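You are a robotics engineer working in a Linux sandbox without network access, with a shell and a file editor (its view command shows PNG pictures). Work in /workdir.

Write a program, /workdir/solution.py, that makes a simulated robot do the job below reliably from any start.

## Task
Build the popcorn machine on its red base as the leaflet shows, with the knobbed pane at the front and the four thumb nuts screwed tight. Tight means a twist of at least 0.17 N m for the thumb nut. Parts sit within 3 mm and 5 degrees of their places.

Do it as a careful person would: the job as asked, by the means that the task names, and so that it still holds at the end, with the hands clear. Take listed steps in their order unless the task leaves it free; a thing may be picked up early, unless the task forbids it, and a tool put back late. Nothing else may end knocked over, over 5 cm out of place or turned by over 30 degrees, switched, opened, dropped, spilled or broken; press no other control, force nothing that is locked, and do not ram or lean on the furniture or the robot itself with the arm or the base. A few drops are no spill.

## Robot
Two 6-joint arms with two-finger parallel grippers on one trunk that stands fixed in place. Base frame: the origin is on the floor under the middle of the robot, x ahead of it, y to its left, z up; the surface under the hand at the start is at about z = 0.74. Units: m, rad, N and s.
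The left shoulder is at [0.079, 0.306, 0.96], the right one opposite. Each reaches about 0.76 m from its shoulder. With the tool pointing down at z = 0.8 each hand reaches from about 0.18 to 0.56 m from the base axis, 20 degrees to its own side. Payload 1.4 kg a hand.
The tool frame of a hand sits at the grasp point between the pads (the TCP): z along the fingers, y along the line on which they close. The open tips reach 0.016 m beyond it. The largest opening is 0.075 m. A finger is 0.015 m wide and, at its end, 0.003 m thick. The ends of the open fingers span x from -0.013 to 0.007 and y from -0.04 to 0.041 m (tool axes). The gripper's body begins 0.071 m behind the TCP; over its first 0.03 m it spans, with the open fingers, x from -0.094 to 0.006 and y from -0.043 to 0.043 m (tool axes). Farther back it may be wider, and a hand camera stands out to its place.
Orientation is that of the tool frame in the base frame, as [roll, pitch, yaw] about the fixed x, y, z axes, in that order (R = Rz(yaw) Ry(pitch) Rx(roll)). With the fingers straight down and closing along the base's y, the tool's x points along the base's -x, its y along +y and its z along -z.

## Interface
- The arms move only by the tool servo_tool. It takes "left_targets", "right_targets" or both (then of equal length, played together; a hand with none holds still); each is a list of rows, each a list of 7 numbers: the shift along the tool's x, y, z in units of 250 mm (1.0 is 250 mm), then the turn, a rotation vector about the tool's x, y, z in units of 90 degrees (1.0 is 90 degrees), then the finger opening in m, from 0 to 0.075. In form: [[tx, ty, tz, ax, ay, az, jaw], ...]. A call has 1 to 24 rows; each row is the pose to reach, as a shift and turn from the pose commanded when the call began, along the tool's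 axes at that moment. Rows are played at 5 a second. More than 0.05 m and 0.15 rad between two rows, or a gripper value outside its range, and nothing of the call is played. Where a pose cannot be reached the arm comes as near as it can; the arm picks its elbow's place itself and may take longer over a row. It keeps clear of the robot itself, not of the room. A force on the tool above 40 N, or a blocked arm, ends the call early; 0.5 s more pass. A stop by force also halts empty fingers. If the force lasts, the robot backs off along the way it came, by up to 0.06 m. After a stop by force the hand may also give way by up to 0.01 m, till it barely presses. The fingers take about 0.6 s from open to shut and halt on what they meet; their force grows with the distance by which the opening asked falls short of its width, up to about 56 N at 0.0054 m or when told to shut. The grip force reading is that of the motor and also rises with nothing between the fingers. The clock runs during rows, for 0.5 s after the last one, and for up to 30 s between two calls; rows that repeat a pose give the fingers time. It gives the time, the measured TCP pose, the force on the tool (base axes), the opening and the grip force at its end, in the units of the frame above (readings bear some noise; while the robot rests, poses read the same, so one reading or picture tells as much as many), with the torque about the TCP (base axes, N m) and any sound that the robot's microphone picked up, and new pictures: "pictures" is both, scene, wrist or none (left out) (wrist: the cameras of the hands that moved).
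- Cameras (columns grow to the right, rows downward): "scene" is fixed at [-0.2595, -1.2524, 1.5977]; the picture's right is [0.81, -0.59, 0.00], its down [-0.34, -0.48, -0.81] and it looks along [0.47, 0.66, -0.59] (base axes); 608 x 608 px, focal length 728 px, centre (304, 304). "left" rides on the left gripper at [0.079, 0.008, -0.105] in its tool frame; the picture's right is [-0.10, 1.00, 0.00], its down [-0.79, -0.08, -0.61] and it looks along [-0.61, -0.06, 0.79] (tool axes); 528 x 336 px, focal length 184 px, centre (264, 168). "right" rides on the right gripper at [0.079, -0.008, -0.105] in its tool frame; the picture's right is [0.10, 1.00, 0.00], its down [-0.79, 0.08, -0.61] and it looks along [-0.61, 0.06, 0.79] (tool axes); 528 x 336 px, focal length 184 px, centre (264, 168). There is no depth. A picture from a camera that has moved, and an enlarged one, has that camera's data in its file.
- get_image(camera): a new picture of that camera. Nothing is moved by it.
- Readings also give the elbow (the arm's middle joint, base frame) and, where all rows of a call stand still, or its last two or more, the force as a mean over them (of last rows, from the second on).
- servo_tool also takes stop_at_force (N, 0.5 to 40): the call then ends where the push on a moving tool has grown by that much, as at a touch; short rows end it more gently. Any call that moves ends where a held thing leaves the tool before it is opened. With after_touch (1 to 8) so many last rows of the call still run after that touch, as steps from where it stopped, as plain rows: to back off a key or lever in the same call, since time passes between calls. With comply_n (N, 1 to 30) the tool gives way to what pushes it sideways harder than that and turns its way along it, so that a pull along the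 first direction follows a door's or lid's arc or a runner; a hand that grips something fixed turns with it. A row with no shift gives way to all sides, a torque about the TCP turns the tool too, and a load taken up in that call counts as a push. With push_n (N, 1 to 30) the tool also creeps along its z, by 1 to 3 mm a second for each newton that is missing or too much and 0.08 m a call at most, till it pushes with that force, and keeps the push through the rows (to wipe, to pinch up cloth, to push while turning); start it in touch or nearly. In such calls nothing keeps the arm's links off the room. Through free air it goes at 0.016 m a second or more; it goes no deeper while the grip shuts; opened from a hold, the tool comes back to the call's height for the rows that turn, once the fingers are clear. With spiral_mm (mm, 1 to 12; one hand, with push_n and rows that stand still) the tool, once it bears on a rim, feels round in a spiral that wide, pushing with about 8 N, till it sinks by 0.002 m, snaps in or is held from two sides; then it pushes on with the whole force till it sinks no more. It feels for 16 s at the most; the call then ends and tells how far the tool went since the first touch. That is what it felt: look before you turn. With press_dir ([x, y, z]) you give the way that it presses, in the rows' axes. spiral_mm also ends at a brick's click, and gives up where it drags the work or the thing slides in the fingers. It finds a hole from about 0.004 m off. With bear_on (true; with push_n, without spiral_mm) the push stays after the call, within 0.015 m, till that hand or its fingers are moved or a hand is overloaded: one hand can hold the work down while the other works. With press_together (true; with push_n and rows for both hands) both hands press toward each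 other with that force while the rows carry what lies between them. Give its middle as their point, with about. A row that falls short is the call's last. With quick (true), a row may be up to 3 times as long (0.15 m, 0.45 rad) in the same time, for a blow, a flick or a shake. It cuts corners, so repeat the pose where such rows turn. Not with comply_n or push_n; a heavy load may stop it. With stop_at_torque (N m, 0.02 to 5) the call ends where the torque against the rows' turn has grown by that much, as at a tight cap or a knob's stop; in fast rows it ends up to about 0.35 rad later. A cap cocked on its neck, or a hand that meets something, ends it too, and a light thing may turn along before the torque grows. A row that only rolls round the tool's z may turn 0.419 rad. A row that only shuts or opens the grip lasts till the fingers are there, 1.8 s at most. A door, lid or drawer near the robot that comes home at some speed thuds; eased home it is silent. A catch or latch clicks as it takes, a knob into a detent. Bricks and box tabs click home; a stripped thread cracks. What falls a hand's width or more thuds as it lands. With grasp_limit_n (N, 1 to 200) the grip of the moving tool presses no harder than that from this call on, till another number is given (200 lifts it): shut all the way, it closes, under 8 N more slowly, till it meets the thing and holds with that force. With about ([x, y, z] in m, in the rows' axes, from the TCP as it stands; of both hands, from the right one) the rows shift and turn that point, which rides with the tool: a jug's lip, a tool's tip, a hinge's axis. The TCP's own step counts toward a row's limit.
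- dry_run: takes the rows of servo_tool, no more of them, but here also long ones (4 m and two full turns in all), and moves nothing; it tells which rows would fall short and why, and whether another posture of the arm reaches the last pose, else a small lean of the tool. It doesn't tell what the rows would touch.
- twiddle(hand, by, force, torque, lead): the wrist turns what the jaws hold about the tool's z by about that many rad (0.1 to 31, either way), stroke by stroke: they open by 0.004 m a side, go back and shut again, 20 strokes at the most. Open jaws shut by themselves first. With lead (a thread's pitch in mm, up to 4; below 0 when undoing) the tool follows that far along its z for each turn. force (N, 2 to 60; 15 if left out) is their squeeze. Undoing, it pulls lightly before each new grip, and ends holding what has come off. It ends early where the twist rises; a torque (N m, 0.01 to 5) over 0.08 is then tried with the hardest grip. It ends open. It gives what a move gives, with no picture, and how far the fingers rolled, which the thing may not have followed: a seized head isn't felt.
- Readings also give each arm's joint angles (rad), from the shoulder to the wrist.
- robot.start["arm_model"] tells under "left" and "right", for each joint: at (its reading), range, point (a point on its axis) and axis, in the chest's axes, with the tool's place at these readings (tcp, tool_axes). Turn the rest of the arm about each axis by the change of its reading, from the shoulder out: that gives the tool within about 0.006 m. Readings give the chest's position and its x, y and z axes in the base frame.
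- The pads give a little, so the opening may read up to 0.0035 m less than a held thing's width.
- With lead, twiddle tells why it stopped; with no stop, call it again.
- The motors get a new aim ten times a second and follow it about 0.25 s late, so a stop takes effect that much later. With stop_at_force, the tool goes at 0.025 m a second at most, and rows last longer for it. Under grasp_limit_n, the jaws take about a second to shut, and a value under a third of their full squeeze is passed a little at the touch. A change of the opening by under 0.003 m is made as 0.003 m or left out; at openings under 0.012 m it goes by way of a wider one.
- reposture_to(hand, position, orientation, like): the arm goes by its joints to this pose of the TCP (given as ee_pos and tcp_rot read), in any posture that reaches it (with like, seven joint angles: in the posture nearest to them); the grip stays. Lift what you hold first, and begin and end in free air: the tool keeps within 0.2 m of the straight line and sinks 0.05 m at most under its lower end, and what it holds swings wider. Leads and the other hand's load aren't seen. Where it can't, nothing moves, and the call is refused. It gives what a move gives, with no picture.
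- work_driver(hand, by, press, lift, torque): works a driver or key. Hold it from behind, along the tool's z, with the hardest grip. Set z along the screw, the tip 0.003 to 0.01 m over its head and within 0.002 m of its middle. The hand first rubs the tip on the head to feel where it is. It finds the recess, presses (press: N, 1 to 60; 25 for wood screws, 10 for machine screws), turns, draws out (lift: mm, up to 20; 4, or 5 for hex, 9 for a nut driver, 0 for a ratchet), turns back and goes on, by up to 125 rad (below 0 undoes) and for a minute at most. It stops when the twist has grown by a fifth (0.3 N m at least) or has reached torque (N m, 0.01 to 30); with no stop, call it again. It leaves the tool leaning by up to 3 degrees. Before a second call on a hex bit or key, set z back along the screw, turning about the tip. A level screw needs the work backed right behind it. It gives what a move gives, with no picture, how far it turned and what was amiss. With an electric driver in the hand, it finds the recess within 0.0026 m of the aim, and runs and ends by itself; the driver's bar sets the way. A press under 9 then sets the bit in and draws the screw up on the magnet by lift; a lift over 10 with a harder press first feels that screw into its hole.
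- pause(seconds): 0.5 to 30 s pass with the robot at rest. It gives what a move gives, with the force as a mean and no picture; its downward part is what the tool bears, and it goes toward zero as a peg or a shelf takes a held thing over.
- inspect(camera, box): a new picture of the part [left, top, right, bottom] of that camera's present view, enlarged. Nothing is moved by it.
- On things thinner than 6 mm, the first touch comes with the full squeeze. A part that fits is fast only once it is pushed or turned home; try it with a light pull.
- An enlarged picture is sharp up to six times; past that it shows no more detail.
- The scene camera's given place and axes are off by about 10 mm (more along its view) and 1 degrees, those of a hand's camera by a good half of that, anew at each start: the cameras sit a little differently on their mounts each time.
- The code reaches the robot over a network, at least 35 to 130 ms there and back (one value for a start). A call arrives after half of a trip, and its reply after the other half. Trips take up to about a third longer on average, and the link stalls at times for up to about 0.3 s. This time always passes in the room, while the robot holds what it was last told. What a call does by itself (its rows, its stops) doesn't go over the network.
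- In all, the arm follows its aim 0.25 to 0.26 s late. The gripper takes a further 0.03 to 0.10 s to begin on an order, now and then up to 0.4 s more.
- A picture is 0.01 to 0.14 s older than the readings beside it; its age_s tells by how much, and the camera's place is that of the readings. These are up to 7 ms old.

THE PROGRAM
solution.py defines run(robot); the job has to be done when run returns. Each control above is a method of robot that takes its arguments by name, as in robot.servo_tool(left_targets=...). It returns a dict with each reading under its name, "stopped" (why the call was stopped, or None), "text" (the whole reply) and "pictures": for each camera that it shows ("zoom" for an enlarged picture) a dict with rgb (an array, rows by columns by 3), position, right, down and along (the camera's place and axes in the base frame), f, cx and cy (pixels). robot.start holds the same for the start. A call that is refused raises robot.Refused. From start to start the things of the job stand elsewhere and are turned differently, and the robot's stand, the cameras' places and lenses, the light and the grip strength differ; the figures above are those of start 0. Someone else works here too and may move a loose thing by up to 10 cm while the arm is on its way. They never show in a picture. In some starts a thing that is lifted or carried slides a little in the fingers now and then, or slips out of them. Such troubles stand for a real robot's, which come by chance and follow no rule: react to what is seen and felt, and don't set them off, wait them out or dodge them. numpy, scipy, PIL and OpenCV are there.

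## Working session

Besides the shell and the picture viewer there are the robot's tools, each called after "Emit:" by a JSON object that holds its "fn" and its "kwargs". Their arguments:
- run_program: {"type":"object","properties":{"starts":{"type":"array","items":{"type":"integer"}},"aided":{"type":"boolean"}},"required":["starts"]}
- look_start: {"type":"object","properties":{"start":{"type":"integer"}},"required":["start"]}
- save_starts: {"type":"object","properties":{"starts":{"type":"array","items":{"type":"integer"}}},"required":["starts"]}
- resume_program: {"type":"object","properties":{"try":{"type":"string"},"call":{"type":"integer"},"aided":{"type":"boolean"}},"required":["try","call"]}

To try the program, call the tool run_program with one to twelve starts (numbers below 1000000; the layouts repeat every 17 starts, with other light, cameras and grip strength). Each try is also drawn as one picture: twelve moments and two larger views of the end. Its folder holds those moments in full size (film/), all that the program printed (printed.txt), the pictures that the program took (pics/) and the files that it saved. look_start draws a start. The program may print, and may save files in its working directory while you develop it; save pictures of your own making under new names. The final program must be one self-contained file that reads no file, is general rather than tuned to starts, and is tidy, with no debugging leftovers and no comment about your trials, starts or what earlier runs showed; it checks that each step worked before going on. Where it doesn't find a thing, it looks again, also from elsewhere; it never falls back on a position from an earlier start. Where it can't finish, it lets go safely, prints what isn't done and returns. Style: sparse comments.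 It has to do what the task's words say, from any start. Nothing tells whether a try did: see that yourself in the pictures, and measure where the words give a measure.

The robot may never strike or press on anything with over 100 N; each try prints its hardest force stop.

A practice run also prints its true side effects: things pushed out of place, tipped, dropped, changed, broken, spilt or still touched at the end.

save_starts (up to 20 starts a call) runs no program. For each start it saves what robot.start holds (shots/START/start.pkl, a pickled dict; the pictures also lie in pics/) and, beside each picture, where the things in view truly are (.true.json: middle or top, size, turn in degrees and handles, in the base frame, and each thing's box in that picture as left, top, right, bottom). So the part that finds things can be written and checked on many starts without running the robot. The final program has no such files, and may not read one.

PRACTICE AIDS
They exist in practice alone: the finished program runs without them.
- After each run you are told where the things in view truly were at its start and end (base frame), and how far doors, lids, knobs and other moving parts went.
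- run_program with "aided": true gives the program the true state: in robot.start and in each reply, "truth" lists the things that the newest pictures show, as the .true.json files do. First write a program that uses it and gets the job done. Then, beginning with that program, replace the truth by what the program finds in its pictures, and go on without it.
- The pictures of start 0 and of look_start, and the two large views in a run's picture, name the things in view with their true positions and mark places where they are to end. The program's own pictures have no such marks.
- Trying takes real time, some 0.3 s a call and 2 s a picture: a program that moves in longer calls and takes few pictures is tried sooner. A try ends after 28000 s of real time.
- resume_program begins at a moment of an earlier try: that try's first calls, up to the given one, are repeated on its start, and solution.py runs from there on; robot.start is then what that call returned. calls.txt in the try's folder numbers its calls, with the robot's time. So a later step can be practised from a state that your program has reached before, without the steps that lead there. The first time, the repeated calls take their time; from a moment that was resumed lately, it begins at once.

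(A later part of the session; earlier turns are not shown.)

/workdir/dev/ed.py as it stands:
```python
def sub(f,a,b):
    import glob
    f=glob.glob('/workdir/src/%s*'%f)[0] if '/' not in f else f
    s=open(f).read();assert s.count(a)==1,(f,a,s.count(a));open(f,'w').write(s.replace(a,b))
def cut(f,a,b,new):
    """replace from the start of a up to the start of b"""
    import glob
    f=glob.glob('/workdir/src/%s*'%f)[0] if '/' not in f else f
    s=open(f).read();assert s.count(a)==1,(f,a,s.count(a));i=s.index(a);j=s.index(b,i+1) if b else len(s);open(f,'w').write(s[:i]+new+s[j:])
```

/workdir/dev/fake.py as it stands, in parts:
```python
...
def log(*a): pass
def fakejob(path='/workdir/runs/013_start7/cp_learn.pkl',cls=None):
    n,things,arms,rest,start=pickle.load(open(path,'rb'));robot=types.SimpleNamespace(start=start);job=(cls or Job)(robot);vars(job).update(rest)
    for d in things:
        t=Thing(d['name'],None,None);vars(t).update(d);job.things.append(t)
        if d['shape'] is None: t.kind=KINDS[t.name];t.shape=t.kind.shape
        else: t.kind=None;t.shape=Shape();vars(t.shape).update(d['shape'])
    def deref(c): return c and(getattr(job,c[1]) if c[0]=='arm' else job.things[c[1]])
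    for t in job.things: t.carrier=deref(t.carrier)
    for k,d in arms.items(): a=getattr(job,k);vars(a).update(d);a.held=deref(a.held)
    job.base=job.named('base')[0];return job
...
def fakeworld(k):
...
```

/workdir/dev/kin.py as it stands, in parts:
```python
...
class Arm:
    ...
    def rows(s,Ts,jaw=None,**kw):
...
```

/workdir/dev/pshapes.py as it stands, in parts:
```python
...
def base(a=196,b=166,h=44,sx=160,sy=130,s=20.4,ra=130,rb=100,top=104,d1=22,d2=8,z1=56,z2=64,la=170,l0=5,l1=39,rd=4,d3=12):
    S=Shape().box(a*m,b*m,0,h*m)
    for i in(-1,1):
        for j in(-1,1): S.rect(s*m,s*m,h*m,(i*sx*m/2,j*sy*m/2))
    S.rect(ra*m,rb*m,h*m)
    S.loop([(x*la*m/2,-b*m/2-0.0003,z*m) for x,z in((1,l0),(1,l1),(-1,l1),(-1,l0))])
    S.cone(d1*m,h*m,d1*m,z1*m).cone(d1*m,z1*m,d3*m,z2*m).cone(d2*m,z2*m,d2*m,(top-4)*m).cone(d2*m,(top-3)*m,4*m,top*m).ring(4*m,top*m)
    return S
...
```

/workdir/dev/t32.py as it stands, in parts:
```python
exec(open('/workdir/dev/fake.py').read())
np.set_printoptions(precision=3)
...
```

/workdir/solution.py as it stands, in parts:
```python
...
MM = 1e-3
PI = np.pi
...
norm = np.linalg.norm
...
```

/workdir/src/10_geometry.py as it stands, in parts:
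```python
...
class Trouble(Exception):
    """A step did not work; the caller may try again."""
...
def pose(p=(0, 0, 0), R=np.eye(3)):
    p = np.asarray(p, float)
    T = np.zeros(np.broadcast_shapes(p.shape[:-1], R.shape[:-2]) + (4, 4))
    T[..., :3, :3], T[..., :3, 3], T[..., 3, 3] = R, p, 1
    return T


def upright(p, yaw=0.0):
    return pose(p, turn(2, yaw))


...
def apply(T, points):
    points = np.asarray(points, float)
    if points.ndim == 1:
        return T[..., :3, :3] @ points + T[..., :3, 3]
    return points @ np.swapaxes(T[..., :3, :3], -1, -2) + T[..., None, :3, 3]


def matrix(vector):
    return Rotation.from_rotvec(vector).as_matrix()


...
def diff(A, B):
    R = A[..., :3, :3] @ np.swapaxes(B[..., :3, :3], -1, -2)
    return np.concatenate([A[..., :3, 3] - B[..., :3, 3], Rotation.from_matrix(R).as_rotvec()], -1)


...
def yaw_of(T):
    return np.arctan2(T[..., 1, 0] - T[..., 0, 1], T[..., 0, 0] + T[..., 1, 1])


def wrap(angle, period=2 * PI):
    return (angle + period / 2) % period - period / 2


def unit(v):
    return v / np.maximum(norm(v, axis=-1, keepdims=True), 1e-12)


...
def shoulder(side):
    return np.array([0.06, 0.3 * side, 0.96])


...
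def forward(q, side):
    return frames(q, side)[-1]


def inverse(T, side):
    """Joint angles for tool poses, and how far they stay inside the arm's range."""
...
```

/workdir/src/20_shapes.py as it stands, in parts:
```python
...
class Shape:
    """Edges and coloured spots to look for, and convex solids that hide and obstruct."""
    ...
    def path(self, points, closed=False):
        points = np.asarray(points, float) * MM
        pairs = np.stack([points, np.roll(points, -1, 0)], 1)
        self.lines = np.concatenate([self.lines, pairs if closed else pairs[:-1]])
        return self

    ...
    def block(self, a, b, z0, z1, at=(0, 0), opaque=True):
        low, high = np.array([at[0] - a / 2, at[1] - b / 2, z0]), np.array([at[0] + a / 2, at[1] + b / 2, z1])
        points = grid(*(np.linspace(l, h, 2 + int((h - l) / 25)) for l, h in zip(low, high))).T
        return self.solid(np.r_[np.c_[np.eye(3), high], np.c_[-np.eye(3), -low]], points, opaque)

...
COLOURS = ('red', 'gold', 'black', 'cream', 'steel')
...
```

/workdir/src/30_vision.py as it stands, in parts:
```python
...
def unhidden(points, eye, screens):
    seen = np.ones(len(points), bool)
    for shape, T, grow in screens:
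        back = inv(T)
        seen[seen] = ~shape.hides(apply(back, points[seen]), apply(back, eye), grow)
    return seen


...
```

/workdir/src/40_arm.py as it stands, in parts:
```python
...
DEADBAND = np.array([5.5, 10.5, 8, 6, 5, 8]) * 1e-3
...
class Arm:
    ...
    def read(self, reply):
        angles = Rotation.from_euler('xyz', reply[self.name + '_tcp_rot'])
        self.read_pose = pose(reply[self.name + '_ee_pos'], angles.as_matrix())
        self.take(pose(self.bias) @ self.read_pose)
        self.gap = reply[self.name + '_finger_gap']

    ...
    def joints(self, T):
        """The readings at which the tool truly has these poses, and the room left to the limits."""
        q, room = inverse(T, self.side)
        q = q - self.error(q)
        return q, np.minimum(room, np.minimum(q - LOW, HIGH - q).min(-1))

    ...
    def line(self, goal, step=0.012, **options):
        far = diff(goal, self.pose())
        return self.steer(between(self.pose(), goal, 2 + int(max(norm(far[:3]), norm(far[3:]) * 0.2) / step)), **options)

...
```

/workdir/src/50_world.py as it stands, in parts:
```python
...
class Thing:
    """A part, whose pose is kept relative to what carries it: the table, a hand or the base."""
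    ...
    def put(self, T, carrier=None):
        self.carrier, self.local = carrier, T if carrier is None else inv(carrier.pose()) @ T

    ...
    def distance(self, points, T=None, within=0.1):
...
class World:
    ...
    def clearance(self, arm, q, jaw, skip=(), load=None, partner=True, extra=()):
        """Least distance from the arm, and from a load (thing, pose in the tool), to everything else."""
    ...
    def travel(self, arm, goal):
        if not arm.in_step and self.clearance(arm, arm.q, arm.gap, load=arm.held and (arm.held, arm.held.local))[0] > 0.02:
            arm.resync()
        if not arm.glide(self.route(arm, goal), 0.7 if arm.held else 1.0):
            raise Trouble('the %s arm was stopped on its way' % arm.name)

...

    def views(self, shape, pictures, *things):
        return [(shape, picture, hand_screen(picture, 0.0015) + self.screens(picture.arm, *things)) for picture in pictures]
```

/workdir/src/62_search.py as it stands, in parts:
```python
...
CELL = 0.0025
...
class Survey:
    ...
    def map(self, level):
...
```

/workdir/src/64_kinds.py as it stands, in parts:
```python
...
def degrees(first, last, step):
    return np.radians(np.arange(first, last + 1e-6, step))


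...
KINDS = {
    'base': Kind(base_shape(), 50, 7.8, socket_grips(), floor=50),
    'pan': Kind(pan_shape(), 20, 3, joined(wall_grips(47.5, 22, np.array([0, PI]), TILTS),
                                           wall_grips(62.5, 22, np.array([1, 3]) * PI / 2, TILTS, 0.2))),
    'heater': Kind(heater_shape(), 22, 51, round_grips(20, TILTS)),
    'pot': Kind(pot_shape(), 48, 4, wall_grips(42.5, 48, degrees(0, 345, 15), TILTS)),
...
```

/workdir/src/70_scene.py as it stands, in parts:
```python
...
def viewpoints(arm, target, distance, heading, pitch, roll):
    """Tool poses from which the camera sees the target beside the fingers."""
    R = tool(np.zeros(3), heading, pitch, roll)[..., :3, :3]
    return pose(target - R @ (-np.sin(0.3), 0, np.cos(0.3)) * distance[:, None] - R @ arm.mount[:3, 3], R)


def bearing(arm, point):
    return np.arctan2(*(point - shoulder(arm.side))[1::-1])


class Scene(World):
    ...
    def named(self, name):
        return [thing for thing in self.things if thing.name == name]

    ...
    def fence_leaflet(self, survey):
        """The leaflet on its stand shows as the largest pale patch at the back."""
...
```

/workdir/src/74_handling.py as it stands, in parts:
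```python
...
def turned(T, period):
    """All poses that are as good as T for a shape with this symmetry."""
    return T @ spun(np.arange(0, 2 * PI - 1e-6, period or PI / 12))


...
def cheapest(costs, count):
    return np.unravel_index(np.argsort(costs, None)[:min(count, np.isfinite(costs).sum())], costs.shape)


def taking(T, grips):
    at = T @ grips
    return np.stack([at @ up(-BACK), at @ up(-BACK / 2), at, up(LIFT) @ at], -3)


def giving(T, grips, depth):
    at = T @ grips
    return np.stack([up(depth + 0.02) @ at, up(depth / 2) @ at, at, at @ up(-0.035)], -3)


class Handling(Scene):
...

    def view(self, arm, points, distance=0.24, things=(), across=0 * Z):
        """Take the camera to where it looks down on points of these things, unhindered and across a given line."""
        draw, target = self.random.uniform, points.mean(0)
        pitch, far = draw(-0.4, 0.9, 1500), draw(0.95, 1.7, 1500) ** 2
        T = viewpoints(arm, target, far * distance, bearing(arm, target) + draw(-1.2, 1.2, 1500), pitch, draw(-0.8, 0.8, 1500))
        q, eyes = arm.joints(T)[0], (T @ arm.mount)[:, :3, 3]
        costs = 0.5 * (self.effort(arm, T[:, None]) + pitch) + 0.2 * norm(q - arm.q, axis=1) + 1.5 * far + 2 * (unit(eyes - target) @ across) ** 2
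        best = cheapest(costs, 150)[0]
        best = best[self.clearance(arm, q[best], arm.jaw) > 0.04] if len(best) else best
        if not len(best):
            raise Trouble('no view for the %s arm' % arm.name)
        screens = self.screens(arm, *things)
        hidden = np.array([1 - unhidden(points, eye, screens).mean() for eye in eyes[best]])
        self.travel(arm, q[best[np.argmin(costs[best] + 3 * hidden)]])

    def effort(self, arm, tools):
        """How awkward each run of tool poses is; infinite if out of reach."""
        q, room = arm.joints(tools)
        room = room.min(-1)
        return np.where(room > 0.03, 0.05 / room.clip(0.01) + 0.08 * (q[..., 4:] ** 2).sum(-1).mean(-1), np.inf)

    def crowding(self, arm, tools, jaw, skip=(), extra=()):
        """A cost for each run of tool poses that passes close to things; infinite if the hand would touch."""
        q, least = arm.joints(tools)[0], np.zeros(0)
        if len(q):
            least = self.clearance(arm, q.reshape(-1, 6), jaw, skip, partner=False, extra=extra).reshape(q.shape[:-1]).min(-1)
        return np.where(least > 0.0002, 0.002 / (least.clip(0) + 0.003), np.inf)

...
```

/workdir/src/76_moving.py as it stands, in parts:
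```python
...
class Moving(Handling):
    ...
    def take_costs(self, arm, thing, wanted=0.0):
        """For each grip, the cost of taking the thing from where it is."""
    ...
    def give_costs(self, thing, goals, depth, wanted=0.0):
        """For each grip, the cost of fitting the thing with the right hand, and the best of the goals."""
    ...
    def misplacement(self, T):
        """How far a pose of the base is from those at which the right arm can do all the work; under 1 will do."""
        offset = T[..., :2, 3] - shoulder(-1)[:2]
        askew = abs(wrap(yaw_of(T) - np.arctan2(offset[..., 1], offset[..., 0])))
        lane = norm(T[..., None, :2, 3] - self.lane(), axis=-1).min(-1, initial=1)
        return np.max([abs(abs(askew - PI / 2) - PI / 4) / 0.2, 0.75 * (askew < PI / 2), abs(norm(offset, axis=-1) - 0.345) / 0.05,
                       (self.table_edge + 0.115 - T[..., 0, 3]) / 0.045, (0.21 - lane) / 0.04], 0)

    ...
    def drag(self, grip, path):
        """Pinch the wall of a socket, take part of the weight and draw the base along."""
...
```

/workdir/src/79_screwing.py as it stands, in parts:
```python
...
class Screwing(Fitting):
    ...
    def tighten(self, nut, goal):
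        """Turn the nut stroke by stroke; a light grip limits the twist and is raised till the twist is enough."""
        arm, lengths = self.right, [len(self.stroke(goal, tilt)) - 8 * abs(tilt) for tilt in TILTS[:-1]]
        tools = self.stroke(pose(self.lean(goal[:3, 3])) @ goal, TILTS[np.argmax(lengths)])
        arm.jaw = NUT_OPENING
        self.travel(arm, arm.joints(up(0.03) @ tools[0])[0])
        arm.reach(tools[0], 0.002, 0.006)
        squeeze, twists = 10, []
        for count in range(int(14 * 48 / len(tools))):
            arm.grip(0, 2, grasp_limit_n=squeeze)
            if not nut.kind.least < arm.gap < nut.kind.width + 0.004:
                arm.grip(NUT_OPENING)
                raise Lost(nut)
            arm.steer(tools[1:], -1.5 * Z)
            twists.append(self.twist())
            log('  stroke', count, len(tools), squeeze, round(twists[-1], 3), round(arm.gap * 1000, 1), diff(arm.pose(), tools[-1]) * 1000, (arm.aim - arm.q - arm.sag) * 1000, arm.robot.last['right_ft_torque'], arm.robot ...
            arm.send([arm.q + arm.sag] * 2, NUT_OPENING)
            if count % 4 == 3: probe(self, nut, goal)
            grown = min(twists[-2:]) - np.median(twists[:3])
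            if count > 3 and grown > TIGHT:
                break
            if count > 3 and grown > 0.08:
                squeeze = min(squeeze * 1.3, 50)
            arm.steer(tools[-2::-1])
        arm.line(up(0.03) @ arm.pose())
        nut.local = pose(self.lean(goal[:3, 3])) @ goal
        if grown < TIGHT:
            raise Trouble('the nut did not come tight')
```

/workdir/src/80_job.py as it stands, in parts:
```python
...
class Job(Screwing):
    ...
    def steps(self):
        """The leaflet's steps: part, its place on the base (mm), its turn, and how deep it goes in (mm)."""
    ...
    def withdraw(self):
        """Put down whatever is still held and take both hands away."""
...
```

View /workdir/tmp/x.png

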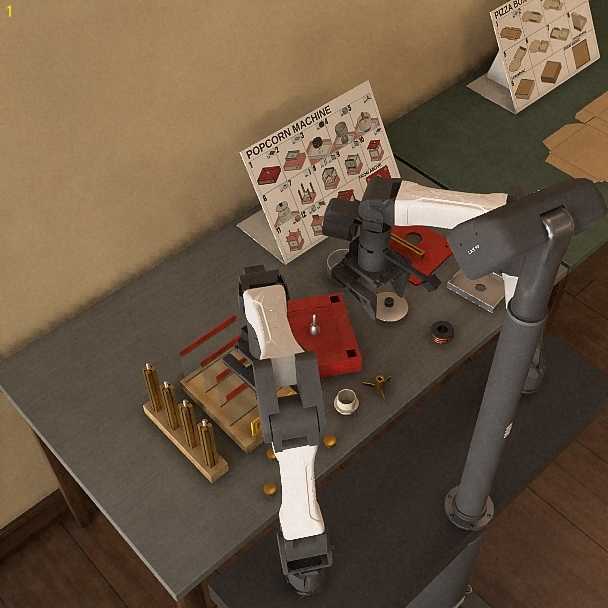

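```bash
cd /workdir && cat > /tmp/e4.py <<'EOF'
import sys; sys.path.insert(0,'/workdir/dev')
from ed import sub,cut
cut('70',"    def fence_leaflet(",None,'''    def fence_leaflet(self, survey):
        """The leaflet on its stand shows as a large, pale, printed patch at the back."""
        layers = survey.map(0.008)
        pale = (layers[..., 2 + COLOURS.index('cream')] > 0.7) & (survey.cells[..., 0] > 0.55)
        pale = cv2.morphologyEx(cv2.morphologyEx(np.uint8(pale), cv2.MORPH_OPEN, np.ones((3, 3))), cv2.MORPH_CLOSE, np.ones((9, 9)))
        count, labels, stats, _ = cv2.connectedComponentsWithStats(pale)
        patches = [labels == k for k in range(1, count) if stats[k, cv2.CC_STAT_AREA] * CELL ** 2 > 0.012 and stats[k, cv2.CC_STAT_WIDTH] * CELL > 0.25]
        if patches:
            points = survey.cells[max(patches, key=lambda patch: norm(layers[patch, :2], axis=1).sum())]
            front, (right, left) = np.percentile(points[:, 0], 2), np.percentile(points[:, 1], (1, 99))
            shape = Shape()
            for k in range(4):
                shape.block(200, (left - right) / MM, 0, 70 + 60 * k, (100 + 25 * k, 0))
            self.things.append(Thing('leaflet', shape, pose((front, (left + right) / 2, self.table))))
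''')
sub('74',"# ---------------------------------------------------------------- looking","\n\n# ---------------------------------------------------------------- looking")
EOF
python /tmp/e4.py; cat > dev/sim.py <<'EOF'
# smoke test on a kinematic mock: python dev/sim.py CHECKPOINT [first step]
exec(open('/workdir/dev/fake.py').read())
import traceback
np.set_printoptions(precision=1)
V=[0]
def log(*a):
    if V[0] or str(a[0]).split()[0] in('TROUBLE','pass','relay','direct','strokes','drag') and a[0]!='drag': print('   ',*a,flush=True)
def seen(*a): pass
def shot(*a): pass
def probe(*a): pass
def where_from(job):
    tb=traceback.extract_tb(sys.exc_info()[2]);return '>'.join(f.name for f in tb)+':%d'%tb[-1].lineno
class Spy: n=0
class Mock:
    class Refused(Exception): pass
    def __init__(s,job):
        s.job=job;s.start=job.left.robot.start;s.t=0;s.pics=0;s.calls=0;s.last={'right_ft_torque':0,'right_grip_force':0}
        s.q={a.name:a.q.copy() for a in(job.left,job.right)};s.cmd={a.name:forward(a.aim,a.side) for a in(job.left,job.right)};s.gap={a.name:a.gap for a in(job.left,job.right)}
        for a in(job.left,job.right): a.robot=s;a.bias=0*a.bias
    def reply(s):
        s.calls+=1;out={'stopped':None}
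        for n,side in(('left',1),('right',-1)):
            T=forward(s.q[n],side);out.update({n+'_ee_pos':T[:3,3],n+'_tcp_rot':Rotation.from_matrix(T[:3,:3]).as_euler('xyz'),n+'_finger_gap':s.gap[n]})
        return out
    def servo_tool(s,left_targets=None,right_targets=None,**o):
        n='left' if left_targets else 'right';arm=getattr(s.job,n);rows=np.array(left_targets or right_targets);assert len(rows)<=24
        prev=np.eye(4)
        for r in rows:
            D=pose(r[:3]*.25,matrix(r[3:6]*PI/2));d=diff(D,prev);prev=D
            if norm(d[:3])>.05*(3 if o.get('quick') else 1) or norm(d[3:])>.15*(3 if o.get('quick') else 1): raise s.Refused('step')
            T=s.cmd[n]@D;a=inverse(T,arm.side)[0];s.q[n]=s.q[n].clip(a-DEADBAND,a+DEADBAND)
        s.cmd[n]=T;s.t+=len(rows)*.2+.6
        if rows[-1,6]>0: s.gap[n]=rows[-1,6]
        elif not arm.held: s.gap[n]=min((t for t in s.job.things if t.kind),key=lambda t:t.distance(apply(arm.pose(),[(0,0,.012)]))[0]).kind.width
        return s.reply()
    def reposture_to(s,hand,position,orientation,like):
        s.cmd[hand]=pose(position,Rotation.from_euler('xyz',orientation).as_matrix());return s.reply()
    def get_image(s,camera,key=None):
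        s.pics+=1;arm=getattr(s.job,camera);T=forward(s.q[camera],arm.side)@arm.given_mount
        return {'pictures':{key or camera:dict(s.start['pictures'][camera],position=T[:3,3],right=T[:3,0],down=T[:3,1],along=T[:3,2])}}
    def inspect(s,camera,box): return s.get_image(camera,'zoom')
class Test(Job):
    k=0
    def match(s,views,prior,spread,others=()): return prior,.7,np.diag([1e7]*3+[1e4]*3),np.zeros(6)
    def misfit(s,*a): Job.misfit(s,*a);return 0
    def twist(s): Job.twist(s);s.k+=1;return .4*(s.k%8>4)
    def tighten(s,*a): s.k=0;Job.tighten(s,*a)
    def let_go(s,arm,carrier=None):
        th=arm.held;Job.let_go(s,arm,carrier)
    def install(s,thing,goal,depth):
        Job.install(s,thing,goal,depth);thing.local=thing.goal
arg=sys.argv[1]
job=fakeworld(int(arg)) if arg.isdigit() else fakejob('/workdir/runs/'+arg)
job.__class__=Test;m=Mock(job);job.mates=[]
for t in job.things:
    vars(t).setdefault('goal',t.local);vars(t).setdefault('home',t.local)
done=sum(t.fitted for t in job.things);first=int(sys.argv[2]) if len(sys.argv)>2 else 0
for k,step in enumerate(job.steps()):
    if k<done: continue
    if k<first:
        t=min((t for t in job.named(step[0]) if not t.fitted),key=lambda t:t.pose()[0,3]);t.carrier=job.base;t.local=t.goal=upright(np.array(step[1])*MM,step[2]);t.fitted=True;continue
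    t0,s0,p0,c0=time.time(),m.t,m.pics,m.calls
    try: job.step(*step)
    except Trouble as e: print('FAILED',e);break
    print(k,step[0],'cpu %.0f sim %.0f pics %d calls %d'%(time.time()-t0,m.t-s0,m.pics-p0,m.calls-c0),flush=True)
job.withdraw()
EOF
export OMP_NUM_THREADS=1 OPENBLAS_NUM_THREADS=1; (timeout 400 python dev/sim.py 027_start4/cp_learn.pkl 8 2>&1 | cut -c1-220 > /tmp/s4.txt &  timeout 400 python dev/sim.py 027_start7/cp_learn.pkl 13 2>&1 | cut -c1-220 > /tmp/s7.txt; wait); cat /tmp/s4.txt; echo; cat /tmp/s7.txt
```

```text
    drag plan 2.08 [ 395.1 -202.   788.5] 0.35284864810269934 [('pane rack', np.float64(25.0)), ('cup', np.float64(-33.0)), ('nut', np.float64(30.0))]
    relay cup right 0.75 [ 316.8 -515.2  738.5] [ 0.  0. 39.] [ 0.2  0.1 -1. ]
    drag plan 2.04 [ 394.1 -198.1  788.5] 0.2543213876871886 [('pane rack', np.float64(15.0)), ('knobbed pane', np.float64(23.0))]
    drag plan 1.57 [ 389.7 -204.3  788.5] 0.07229413364514103 [('pane rack', np.float64(24.0))]
    drag plan 1.76 [ 409.4 -197.1  788.5] 0.3855586892810503 [('pane rack', np.float64(16.0)), ('knobbed pane', np.float64(23.0))]
    drag plan 2.01 [ 408.6 -198.6  788.5] 0.3602919016420869 [('pane rack', np.float64(5.0)), ('knobbed pane', np.float64(20.0))]
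    drag plan 2.46 [ 410.  -206.8  788.5] 0.3441374510888273 [('pane rack', np.float64(-2.0)), ('knobbed pane', np.float64(28.0)), ('narrow pane', np.float64(19.0))]
    TROUBLE the base could not be drawn nearer persist>bring_base:245
    drag plan 1.13 [ 401.1 -206.7  788.5] 0.2062938584302687 [('pane rack', np.float64(26.0))]
    drag plan 1.57 [ 402.5 -199.5  788.5] 0.23784696390088178 [('pane rack', np.float64(12.0)), ('knobbed pane', np.float64(22.0))]
    drag plan 2.29 [ 398.7 -201.6  788.5] 0.15454132278747923 [('pane rack', np.float64(4.0)), ('knobbed pane', np.float64(23.0)), ('narrow pane', np.float64(24.0))]
    drag plan 1.19 [ 403.7 -210.4  788.5] 0.2026795214551469 []
    direct post inf
    relay post left 1.21 [267.3 -69.  738.5] [  0.   0. 130.] [-0.  -0.5 -0.9]
    direct post 0.67
8 post cpu 6 sim 85 pics 20 calls 34
    direct narrow pane 1.22
9 narrow pane cpu 1 sim 53 pics 20 calls 22
    direct narrow pane 1.88
    pass 2.43 [(29, array([330.,  70., 904.]), array([-47.,   0., 119.]), array([ 0.9,  0. , -0.5]), array([ 15.7,   0. , 119. ]), array([-0.8,  0. , -0.6]))]
10 narrow pane cpu 4 sim 75 pics 24 calls 31
    direct wide pane inf
    TROUBLE the wide pane could not be brought within reach persist>install>install>fetch:72
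    direct wide pane inf
    TROUBLE the wide pane could not be brought within reach persist>install>install>fetch:72
    direct wide pane inf
    TROUBLE the wide pane could not be brought within reach persist>install>install>fetch:72
    direct wide pane inf
    TROUBLE the wide pane could not be brought within reach persist>install>install>fetch:72
    direct wide pane inf
    TROUBLE the wide pane could not be brought within reach persist>install>install>fetch:72
    direct wide pane inf
    TROUBLE the wide pane could not be brought within reach persist>install>install>fetch:72
    direct wide pane inf
    TROUBLE the wide pane could not be brought within reach persist>install>install>fetch:72
    direct wide pane inf
    TROUBLE the wide pane could not be brought within reach persist>install>install>fetch:72
FAILED the wide pane could not be brought within reach

    drag plan 2.67 [ 411.1 -446.1  787.5] 0.7572251539533517 [('pane rack', np.float64(19.0)), ('roof', np.float64(6.0))]
    drag plan 2.92 [ 413.2 -448.3  787.5] 0.761199444324574 [('roof', np.float64(-16.0))]
    drag plan 2.91 [ 412.  -444.2  787.5] 0.8000951767046217 [('roof', np.float64(-13.0))]
    drag plan 2.87 [ 409.6 -446.5  787.5] 0.7520955293394437 [('roof', np.float64(-9.0))]
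    drag plan 3.13 [ 410.5 -451.4  787.5] 0.75 [('roof', np.float64(-22.0))]
    drag plan 3.56 [ 410.1 -447.1  787.5] 0.75 [('roof', np.float64(-38.0))]
    TROUBLE the base could not be drawn nearer persist>bring_base:245
    drag plan 2.88 [ 405.5 -445.9  787.5] 0.7799537325451987 [('roof', np.float64(-11.0))]
    drag plan 3.17 [ 413.8 -445.8  787.5] 0.7549167044428401 [('roof', np.float64(-25.0))]
    drag plan 2.95 [ 409.1 -445.2  787.5] 0.7877781706920369 [('roof', np.float64(-12.0))]
    drag plan 2.88 [ 411.2 -445.6  787.5] 0.7702000147841926 [('roof', np.float64(-11.0))]
    drag plan 3.29 [ 414.5 -444.6  787.5] 0.7801676451659849 [('roof', np.float64(-27.0))]
    drag plan 2.96 [ 416.2 -444.7  787.5] 0.7887273567122477 [('roof', np.float64(-12.0))]
    TROUBLE the base could not be drawn nearer persist>bring_base:245
    drag plan 2.95 [ 413.7 -444.1  787.5] 0.7967542259438604 [('roof', np.float64(-14.0))]
    drag plan 3.37 [ 410.8 -451.5  787.5] 0.75 [('roof', np.float64(-29.0))]
    drag plan 3.88 [ 399.4 -452.8  787.5] 0.75 [('roof', np.float64(-47.0))]
    drag plan 4.41 [ 405.3 -455.8  787.5] 0.75 [('roof', np.float64(-63.0))]
    drag plan 2.96 [ 400.  -450.4  787.5] 0.75 [('roof', np.float64(-17.0))]
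    direct roof inf
    relay roof right 3.41 [ 549.6 -208.3  737.5] [  0. -10.  27.] [-0.8  0.  -0.6]
    direct roof 1.7
13 roof cpu 4 sim 79 pics 20 calls 31
    strokes [ 1  0  0  0  7 17 19  1]
    direct nut 2.01
    relay nut left 2.82 [332.5 126.4 737.5] [ 0.  0. 17.] [ 0.  0. -1.]
    TROUBLE no view for the left arm persist>install>install>start_nut>approach>view:95
    strokes [ 1  0  0  0  7 17 19  1]
    direct nut 1.27
    TROUBLE no view for the left arm persist>install>install>start_nut>approach>view:95
    strokes [ 1  0  0  0  7 17 19  1]
    direct nut 1.27
    TROUBLE no view for the left arm persist>install>install>start_nut>approach>view:95
    strokes [ 1  0  0  0  7 17 19  1]
    direct nut 1.27
    TROUBLE no view for the left arm persist>install>install>start_nut>approach>view:95
    strokes [ 1  0  0  0  7 17 19  1]
    direct nut 1.27
    TROUBLE no view for the left arm persist>install>install>start_nut>approach>view:95
    strokes [ 1  0  0  0  7 17 19  1]
    direct nut 1.27
    TROUBLE no view for the left arm persist>install>install>start_nut>approach>view:95
    strokes [ 1  0  0  0  7 17 19  1]
    direct nut 1.27
    TROUBLE no view for the left arm persist>install>install>start_nut>approach>view:95
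    strokes [ 1  0  0  0  7 17 19  1]
    direct nut 1.27
    TROUBLE no view for the left arm persist>install>install>start_nut>approach>view:95
FAILED no view for the left arm
```

```bash
cd /workdir && grep -h "base \[" runs/027_start*/log.txt | cut -c1-100; cat > /tmp/e5.py <<'EOF'
import sys; sys.path.insert(0,'/workdir/dev')
from ed import sub,cut
sub('/workdir/dev/sim.py',"    def misfit(s,*a)","    def drag(s,grip,path): s.base.put(path[-1])\n    def misfit(s,*a)")
cut('74',"    def view(self","    def effort(",'''    def view(self, arm, points, distance=0.24, things=(), across=0 * Z):
        """Take the camera to where it looks down on points of these things, unhindered and across a given line."""
        draw, target, screens = self.random.uniform, points.mean(0), self.screens(arm, *things)
        for farthest, room in ((1.7, 0.04), (1.9, 0.035), (2.1, 0.03)):
            pitch, far = draw(-0.4, farthest - 0.8, 2000), draw(0.95, farthest, 2000) ** 2
            T = viewpoints(arm, target, far * distance, bearing(arm, target) + draw(-1.2, 1.2, 2000), pitch, draw(-0.8, 0.8, 2000))
            q, eyes = arm.joints(T)[0], (T @ arm.mount)[:, :3, 3]
            costs = 0.5 * (self.effort(arm, T[:, None]) + pitch) + 0.2 * norm(q - arm.q, axis=1) + 1.5 * far + 2 * (unit(eyes - target) @ across) ** 2
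            best = cheapest(costs, 150)[0]
            best = best[self.clearance(arm, q[best], arm.jaw) > room] if len(best) else best
            if len(best):
                hidden = np.array([1 - unhidden(points, eye, screens).mean() for eye in eyes[best]])
                log('view', arm.name, *(round(float(v[np.argmin(costs[best] + 3 * hidden)]), 2) for v in (far[best] * distance, pitch[best], hidden)))
                return self.travel(arm, q[best[np.argmin(costs[best] + 3 * hidden)]])
        raise Trouble('no view for the %s arm' % arm.name)

''')
EOF
python /tmp/e5.py; export OMP_NUM_THREADS=1 OPENBLAS_NUM_THREADS=1; (timeout 500 python dev/t22.py 0 1 2 3 4 5 6 7 8 > /tmp/s4.txt 2>&1 &  timeout 500 python dev/t22.py 9 10 11 12 13 14 15 16 > /tmp/s7.txt 2>&1; wait); cat /tmp/s4.txt /tmp/s7.txt | sed 's/pan d.*lid [a-z]*:[0-9.]*//; s/post //g'
```

```text
[419] base [ 394.4 -136.7  785.9] 0.7326320124704644 [  28.2    8.8   -2.    -1.2    8.3 -134. ]
[298] base [ 432.2 -306.6  786.6] 0.5448656512849093 [ 8.7  1.8 -1.4 -2.5  2.1 -5.1]
[317] base [ 405.5 -449.6  787.5] 0.687867175645443 [  8.1  -0.8  -0.5  -4.7   3.  -15.8]
0  DRAG 146 mis 0.8 d:1.0 d:1.1 d:1.5 rl:1.2 narr d:1.1 narr d:1.1 wide d:1.5 knob p2:3.5 roof d:1.5 sign d:2.6 t8
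1  DRAG 117 mis 0.1 rl:1.2 rl:1.1 rl:1.1 rl:1.2 narr d:1.4 narr p1:2.5 wide p2:3.7 knob d:1.2 roof d:1.3 sign d:1.2 t11
2  DRAG 73 mis 0.2 d:1.0 d:1.1 d:1.4 rl:1.2 narr d:1.0 narr d:1.3 wide d:1.5 knob d:1.1 roof d:1.3 sign d:0.9 t4
3  DRAG 121 mis 0.4 d:1.2 d:1.5 rl:1.1 rl:1.1 narr d:1.0 narr d:1.3 wide d:1.6 knob d:1.0 roof rr:2.4 sign d:0.9 t6
4  DRAG 103 mis 0.3 d:1.5 rl:1.1 rl:1.1 rl:1.2 narr d:1.3 narr d:1.7 wide p1:2.9 knob d:1.1 roof d:1.5 sign d:1.5 t7
5  DRAG 147 mis 0.2 rl:1.2 rl:1.1 rl:1.1 rl:1.2 narr d:1.3 narr p1:2.6 wide p2:3.7 knob d:1.1 roof rr:2.3 sign d:1.0 t8
6  DRAG 138 mis 0.3 rl:1.2 rl:1.1 rl:1.1 rl:1.2 narr d:1.6 narr p1:2.6 wide p2:3.7 knob d:1.3 roof rr:2.3 sign p1:2.2 t10
7  DRAG 327 mis 0.9 rl:1.2 rl:1.1 rl:1.2 rl:1.2 narr d:1.6 narr p1:2.8 wide p2:4.6 knob p2:3.9 roof rr:3.5 sign p1:3.7 t11
8  DRAG 77 mis 0.1 d:1.5 rl:1.1 rl:1.1 rl:1.2 narr p1:2.3 narr d:1.6 wide p1:2.9 knob d:1.3 roof d:2.0 sign p1:2.2 t8
9  DRAG 186 mis 0.3 d:1.5 rl:1.1 rl:1.1 rl:1.2 narr d:1.2 narr d:1.6 wide p1:2.8 knob d:1.0 roof rr:2.6 sign d:0.9 t10
10  DRAG 96 mis 0.2 rl:1.2 rl:1.1 rl:1.1 rl:1.2 narr d:1.6 narr p1:2.5 wide p2:3.7 knob d:1.3 roof d:1.4 sign d:1.4 t8
11  DRAG 323 mis 1.2 DRAG 26 mis 0.8 rl:1.1 rl:1.1 rl:1.2 rl:1.2 narr p1:2.6 narr p2:3.7 wide p2:4.4 knob p2:3.9 roof d:1.3 sign p1:3.0 t14
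12  DRAG 323 mis 0.8 rl:1.2 rl:1.1 rl:1.2 rl:1.2 narr d:1.6 narr p1:2.8 wide p2:4.6 knob p2:3.9 roof d:1.4 sign p1:3.1 t10
13  DRAG 245 mis 0.8 rl:1.2 rl:1.1 rl:1.1 rl:1.2 narr d:1.4 narr p1:2.5 wide p2:3.6 knob p2:4.3 roof rr:2.4 sign p1:2.7 t10
14  DRAG 105 mis 0.5 d:1.5 rl:1.1 rl:1.1 rl:1.2 narr d:1.2 narr d:1.5 wide p1:3.0 knob d:1.2 roof d:1.4 sign d:1.4 t7
15  DRAG 207 mis 0.1 d:1.2 d:1.5 d:1.6 rl:1.2 narr d:1.1 narr d:1.4 wide p1:2.6 knob d:1.0 roof rr:3.0 sign d:0.9 t6
16  DRAG 331 mis 1.6 DRAG 31 mis 0.9 rl:1.1 rl:1.1 rl:1.1 rl:1.2 narr p1:2.9 narr p1:3.0 wide p2:4.3 knob d:1.5 roof rr:2.3 sign d:1.3 t10
```

```bash
cd /workdir; export OMP_NUM_THREADS=1 OPENBLAS_NUM_THREADS=1; (timeout 400 python dev/sim.py 027_start4/cp_8.pkl 9 2>&1 | cut -c1-120 > /tmp/s4.txt &  timeout 400 python dev/sim.py 027_start7/cp_8.pkl 9 2>&1 | cut -c1-120 > /tmp/s7.txt; wait); uniq /tmp/s4.txt | head -70; echo; uniq /tmp/s7.txt | head -70
```

```text
    direct narrow pane 1.34
Traceback (most recent call last):
  File "/workdir/dev/sim.py", line 64, in <module>
    try: job.step(*step)
         ~~~~~~~~^^^^^^^
  File "/workdir/src/80_job.py", line 127, in step
    self.persist(self.install, thing, goal, depth * MM)
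    ~~~~~~~~~~~~^^^^^^^^^^^^^^^^^^^^^^^^^^^^^^^^^^^^^^^
  File "/workdir/src/80_job.py", line 104, in persist
    return action(*arguments)
  File "/workdir/dev/sim.py", line 52, in install
    Job.install(s,thing,goal,depth);thing.local=thing.goal
    ~~~~~~~~~~~^^^^^^^^^^^^^^^^^^^^
  File "/workdir/src/80_job.py", line 38, in install
    self.seat(goal, depth)
    ~~~~~~~~~^^^^^^^^^^^^^
  File "/workdir/src/80_job.py", line 12, in seat
    self.approach(rim)
    ~~~~~~~~~~~~~^^^^^
  File "/workdir/src/78_assembly.py", line 96, in approach
    self.hover(up(0.015) @ rim, tolerance=0.005)
    ~~~~~~~~~~^^^^^^^^^^^^^^^^^^^^^^^^^^^^^^^^^^
  File "/workdir/src/78_assembly.py", line 71, in hover
    target = pose(self.lean(apply(wanted, at))) @ wanted
                  ~~~~~~~~~^^^^^^^^^^^^^^^^^^^
  File "/workdir/src/78_assembly.py", line 32, in lean
    near = apply(inv(mate.goal), point).clip(mate.shape.hull.min(0), mate.shape.hull.max(0))
                 ~~~^^^^^^^^^^^
  File "/workdir/src/10_geometry.py", line 56, in inv
    R = np.swapaxes(T[..., :3, :3], -1, -2)
                    ~^^^^^^^^^^^^^
TypeError: 'NoneType' object is not subscriptable

    direct narrow pane 1.48
Traceback (most recent call last):
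  File "/workdir/dev/sim.py", line 64, in <module>
    try: job.step(*step)
         ~~~~~~~~^^^^^^^
  File "/workdir/src/80_job.py", line 127, in step
    self.persist(self.install, thing, goal, depth * MM)
    ~~~~~~~~~~~~^^^^^^^^^^^^^^^^^^^^^^^^^^^^^^^^^^^^^^^
  File "/workdir/src/80_job.py", line 104, in persist
    return action(*arguments)
  File "/workdir/dev/sim.py", line 52, in install
    Job.install(s,thing,goal,depth);thing.local=thing.goal
    ~~~~~~~~~~~^^^^^^^^^^^^^^^^^^^^
  File "/workdir/src/80_job.py", line 38, in install
    self.seat(goal, depth)
    ~~~~~~~~~^^^^^^^^^^^^^
  File "/workdir/src/80_job.py", line 12, in seat
    self.approach(rim)
    ~~~~~~~~~~~~~^^^^^
  File "/workdir/src/78_assembly.py", line 96, in approach
    self.hover(up(0.015) @ rim, tolerance=0.005)
    ~~~~~~~~~~^^^^^^^^^^^^^^^^^^^^^^^^^^^^^^^^^^
  File "/workdir/src/78_assembly.py", line 71, in hover
    target = pose(self.lean(apply(wanted, at))) @ wanted
                  ~~~~~~~~~^^^^^^^^^^^^^^^^^^^
  File "/workdir/src/78_assembly.py", line 32, in lean
    near = apply(inv(mate.goal), point).clip(mate.shape.hull.min(0), mate.shape.hull.max(0))
                 ~~~^^^^^^^^^^^
  File "/workdir/src/10_geometry.py", line 56, in inv
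    R = np.swapaxes(T[..., :3, :3], -1, -2)
                    ~^^^^^^^^^^^^^
TypeError: 'NoneType' object is not subscriptable
```

```bash
cd /workdir; sed -i "s/vars(t).setdefault('goal',t.local);vars(t).setdefault('home',t.local)/t.goal=t.home=t.local/" dev/sim.py; export OMP_NUM_THREADS=1 OPENBLAS_NUM_THREADS=1; (timeout 400 python dev/sim.py 027_start4/cp_8.pkl 9 2>&1 | cut -c1-120 > /tmp/s4.txt &  timeout 400 python dev/sim.py 027_start7/cp_8.pkl 9 2>&1 | cut -c1-120 > /tmp/s7.txt; wait); uniq /tmp/s4.txt | head -60; echo; uniq /tmp/s7.txt | head -60
```

```text
    direct narrow pane 1.34
9 narrow pane cpu 3 sim 54 pics 20 calls 20
    direct narrow pane 1.42
10 narrow pane cpu 2 sim 54 pics 20 calls 21
    direct wide pane inf
    TROUBLE the wide pane could not be brought within reach persist>install>install>fetch:72
    direct wide pane inf
    TROUBLE the wide pane could not be brought within reach persist>install>install>fetch:72
    direct wide pane inf
    TROUBLE the wide pane could not be brought within reach persist>install>install>fetch:72
    direct wide pane inf
    TROUBLE the wide pane could not be brought within reach persist>install>install>fetch:72
    direct wide pane inf
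    TROUBLE the wide pane could not be brought within reach persist>install>install>fetch:72
    direct wide pane inf
    TROUBLE the wide pane could not be brought within reach persist>install>install>fetch:72
    direct wide pane inf
    TROUBLE the wide pane could not be brought within reach persist>install>install>fetch:72
    direct wide pane inf
    TROUBLE the wide pane could not be brought within reach persist>install>install>fetch:72
FAILED the wide pane could not be brought within reach

    direct narrow pane 1.48
9 narrow pane cpu 1 sim 57 pics 20 calls 22
    direct narrow pane inf
    pass 2.84 [(14, array([330., -20., 903.]), array([-15.7,   0. , 119. ]), array([ 0.9,  0. , -0.3]), array([ 31.3,   
10 narrow pane cpu 5 sim 74 pics 24 calls 31
    direct wide pane inf
    pass 4.88 [(72, array([330., -20., 903.]), array([-41.3,   0. , 119. ]), array([ 0.9,  0. , -0.5]), array([ 64.,   0
11 wide pane cpu 5 sim 104 pics 28 calls 45
    direct knobbed pane 1.16
12 knobbed pane cpu 1 sim 54 pics 20 calls 22
    direct roof 1.65
    relay roof right 2.39 [ 595.9 -215.8  737.5] [  0. -10.  27.] [-0.8  0.  -0.6]
13 roof cpu 2 sim 54 pics 16 calls 20
    strokes [ 2  1  0  0 15 19 19  3]
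    direct nut 2.01
    relay nut left 2.75 [320.3 113.3 737.5] [ 0.  0. 17.] [ 0. -0. -1.]
    TROUBLE the nut missed its stud persist>install>install>start_nut:47
    strokes [ 2  1  0  0 15 19 19  3]
    direct nut 1.26
14 nut cpu 5 sim 147 pics 33 calls 59
    strokes [ 5  5  6 24 23 23 23 11]
    direct nut 2.04
    relay nut left 2.39 [315.5 122.8 737.5] [ 0.  0. 17.] [ 0. -0. -1.]
    direct nut 1.64
15 nut cpu 4 sim 159 pics 24 calls 65
    strokes [ 5  7 15 24 24 24 23 13]
    direct nut 1.56
16 nut cpu 2 sim 141 pics 20 calls 50
    strokes [ 9 24 24 24 24 24 23 23]
    direct nut 1.54
17 nut cpu 2 sim 139 pics 20 calls 50
    direct cup 0.85
18 cup cpu 1 sim 45 pics 16 calls 18
    direct sign 1.01
19 sign cpu 1 sim 50 pics 20 calls 21
```

```bash
cd /workdir; cat > dev/t33.py <<'EOF'
exec(open('/workdir/dev/fake.py').read())
np.set_printoptions(precision=2)
job=fakejob('/workdir/runs/027_start4/cp_8.pkl')
T=job.base.pose();o=T[:2,3]-shoulder(-1)[:2];print(T[:3,3],norm(o),np.degrees(wrap(yaw_of(T)-np.arctan2(o[1],o[0]))),job.misplacement(T))
th=job.named('wide pane')[0]
g=turned(upright((0,.065,0)),PI)
runs=giving(T@g[:,None],th.kind.grips,.13);e=job.effort(job.right,runs);print(np.isfinite(e).sum(),e.min())
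give,_=job.give_costs(th,g,.13);print(np.isfinite(give).sum(),give.min())
for k in np.argsort(give)[:8]: print(give[k],th.kind.grips[k][:3,3],th.kind.grips[k][:3,2])
print(np.isfinite(job.take_costs(job.left,th)).sum(),np.isfinite(job.take_costs(job.right,th)).sum())
# map: effort only
print('r \\ askew');A=np.arange(-175,180,10);print('    ',''.join('%4d'%a for a in A))
for r in np.arange(.27,.44,.02):
  row=[]
  for a in A:
    B=upright(shoulder(-1)*(1,1,0)+(r,0,.79),np.radians(a));w=0
    for n,at,yaw in(('wide pane',(0,.065,0),0),('knobbed pane',(0,-.065,0),0),('narrow pane',(.08,0,0),PI/2),('narrow pane',(-.08,0,0),PI/2)):
        k=KINDS[n];w=max(w,(job.effort(job.right,giving(B@upright(at,yaw),k.grips,.13))+k.costs).min())
    row.append(w)
  print('%.2f'%r,''.join('%4.1f'%w if w<9 else '   .' for w in row))
EOF
python dev/t33.py
```

```text
[ 0.43 -0.31  0.79] 0.37270885117249025 -138.82345292435355 0.5541770234498056
94 0.15036372523015556
20 0.6500678800220047
0.6500678800220047 [0.   0.   0.12] [-0.64  0.   -0.77]
0.6500678800220082 [0.   0.   0.12] [ 0.64  0.   -0.77]
0.6676750997176051 [0.   0.   0.12] [ 0.77  0.   -0.64]
0.6676750997176087 [0.   0.   0.12] [-0.77  0.   -0.64]
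0.7496359099166838 [-0.02  0.    0.12] [ 0.64  0.   -0.77]
0.749635909916684 [0.02 0.   0.12] [-0.64  0.   -0.77]
0.7615671628643585 [0.   0.   0.12] [ 0.5   0.   -0.87]
0.7615671628643585 [0.   0.   0.12] [-0.5   0.   -0.87]
0 0
r \ askew
     -175-165-155-145-135-125-115-105 -95 -85 -75 -65 -55 -45 -35 -25 -15  -5   5  15  25  35  45  55  65  75  85  95 105 115 125 135 145 155 165 175
0.27    . 2.0 0.9 0.7 0.5 0.6 0.8 1.2   .   . 1.2 0.8 0.6 0.5 0.6 0.8 2.1   .   . 2.0 0.9 0.7 0.5 0.6 0.8 1.2   .   . 1.2 0.8 0.6 0.5 0.6 0.8 2.1   .
0.29    .   . 0.9 0.6 0.5 0.6 0.8 1.2   .   . 1.2 0.8 0.6 0.5 0.6 0.8   .   .   .   . 0.9 0.6 0.5 0.6 0.8 1.2   .   . 1.2 0.8 0.6 0.5 0.6 0.8   .   .
0.31    .   . 0.9 0.6 0.5 0.6 0.8 1.2   .   . 1.2 0.8 0.6 0.5 0.6 0.8   .   .   .   . 0.9 0.6 0.5 0.6 0.8 1.2   .   . 1.2 0.8 0.6 0.5 0.6 0.8   .   .
0.33    .   . 0.9 0.6 0.5 0.6 0.8 1.3   .   . 1.3 0.8 0.6 0.4 0.6 0.8   .   .   .   . 0.9 0.6 0.5 0.6 0.8 1.3   .   . 1.3 0.8 0.6 0.4 0.6 0.8   .   .
0.35    .   . 0.9 0.6 0.5 0.6 0.8 1.3   .   . 1.3 0.8 0.6 0.5 0.6 0.8   .   .   .   . 0.9 0.6 0.5 0.6 0.8 1.3   .   . 1.3 0.8 0.6 0.5 0.6 0.8   .   .
0.37    .   . 0.9 0.6 0.5 0.6 0.8 1.4   .   . 1.4 0.8 0.6 0.5 0.6 0.9   .   .   .   . 0.9 0.6 0.5 0.6 0.8 1.4   .   . 1.4 0.8 0.6 0.5 0.6 0.9   .   .
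0.39    .   . 0.9 0.6 0.5 0.6 0.8 1.6   .   . 1.6 0.8 0.6 0.5 0.6 0.9   .   .   .   . 0.9 0.6 0.5 0.6 0.8 1.6   .   . 1.6 0.8 0.6 0.5 0.6 0.9   .   .
0.41    .   . 0.9 0.6 0.5 0.6 0.8   .   .   .   . 0.8 0.6 0.5 0.6 0.9   .   .   .   . 0.9 0.6 0.5 0.6 0.8   .   .   .   . 0.8 0.6 0.5 0.6 0.9   .   .
0.43    .   . 1.1 0.7 0.5 0.6 0.9   .   .   .   . 0.9 0.6 0.5 0.7 1.1   .   .   .   . 1.1 0.7 0.5 0.6 0.9   .   .   .   . 0.9 0.6 0.5 0.7 1.1   .   .
```

```bash
cd /workdir; cat > dev/t33.py <<'EOF'
exec(open('/workdir/dev/fake.py').read())
np.set_printoptions(precision=3)
for s in (1,2,4,7):
    job=fakejob('/workdir/runs/027_start%d/cp_learn.pkl'%s)
    print([(t.pose()[:3,3],np.ptp(t.shape.hull[:,1])) for t in job.named('leaflet')])
job=fakejob('/workdir/runs/027_start4/cp_8.pkl')
th=job.named('wide pane')[0];print(th.pose()[:3,3])
for arm in (job.left,job.right):
    runs=taking(th.pose(),th.kind.grips);e=job.effort(arm,runs);ok=np.isfinite(e);print(ok.sum())
    for t in job.things:
        c=job.crowding(arm,runs[ok,:3],th.kind.opening,[o for o in job.things if o is not t])
        if not np.isfinite(c).all(): print(t.name,np.isfinite(c).sum())
EOF
python dev/t33.py
```

```text
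[(array([0.555, 0.395, 0.738]), np.float64(0.2849999999999939)), (array([ 0.708, -0.424,  0.738]), np.float64(0.5024999999999893))]
[(array([ 0.653, -0.604,  0.739]), np.float64(0.46249999999999014))]
[(array([0.563, 0.254, 0.739]), np.float64(0.562499999999988)), (array([ 0.678, -0.589,  0.739]), np.float64(0.4874999999999896))]
[(array([ 0.755, -0.525,  0.738]), np.float64(0.4549999999999903))]
[0.571 0.046 0.747]
22
base 21
pane rack 21
sign 21
knobbed pane 21
narrow pane 21
narrow pane 21
wide pane 17
post rack 21
post 21
post 21
post 21
post 21
leaflet 0
leaflet 21
roof 21
pan 21
pot 21
lid 21
heater 21
cup 21
stirrer 21
nut 21
nut 21
nut 21
nut 21
20
base 17
pane rack 17
sign 17
knobbed pane 17
narrow pane 17
narrow pane 17
wide pane 15
post rack 17
post 17
post 17
post 16
post 17
leaflet 0
leaflet 17
roof 17
pan 17
pot 17
lid 17
heater 17
cup 17
stirrer 17
nut 17
nut 17
nut 17
nut 17
```

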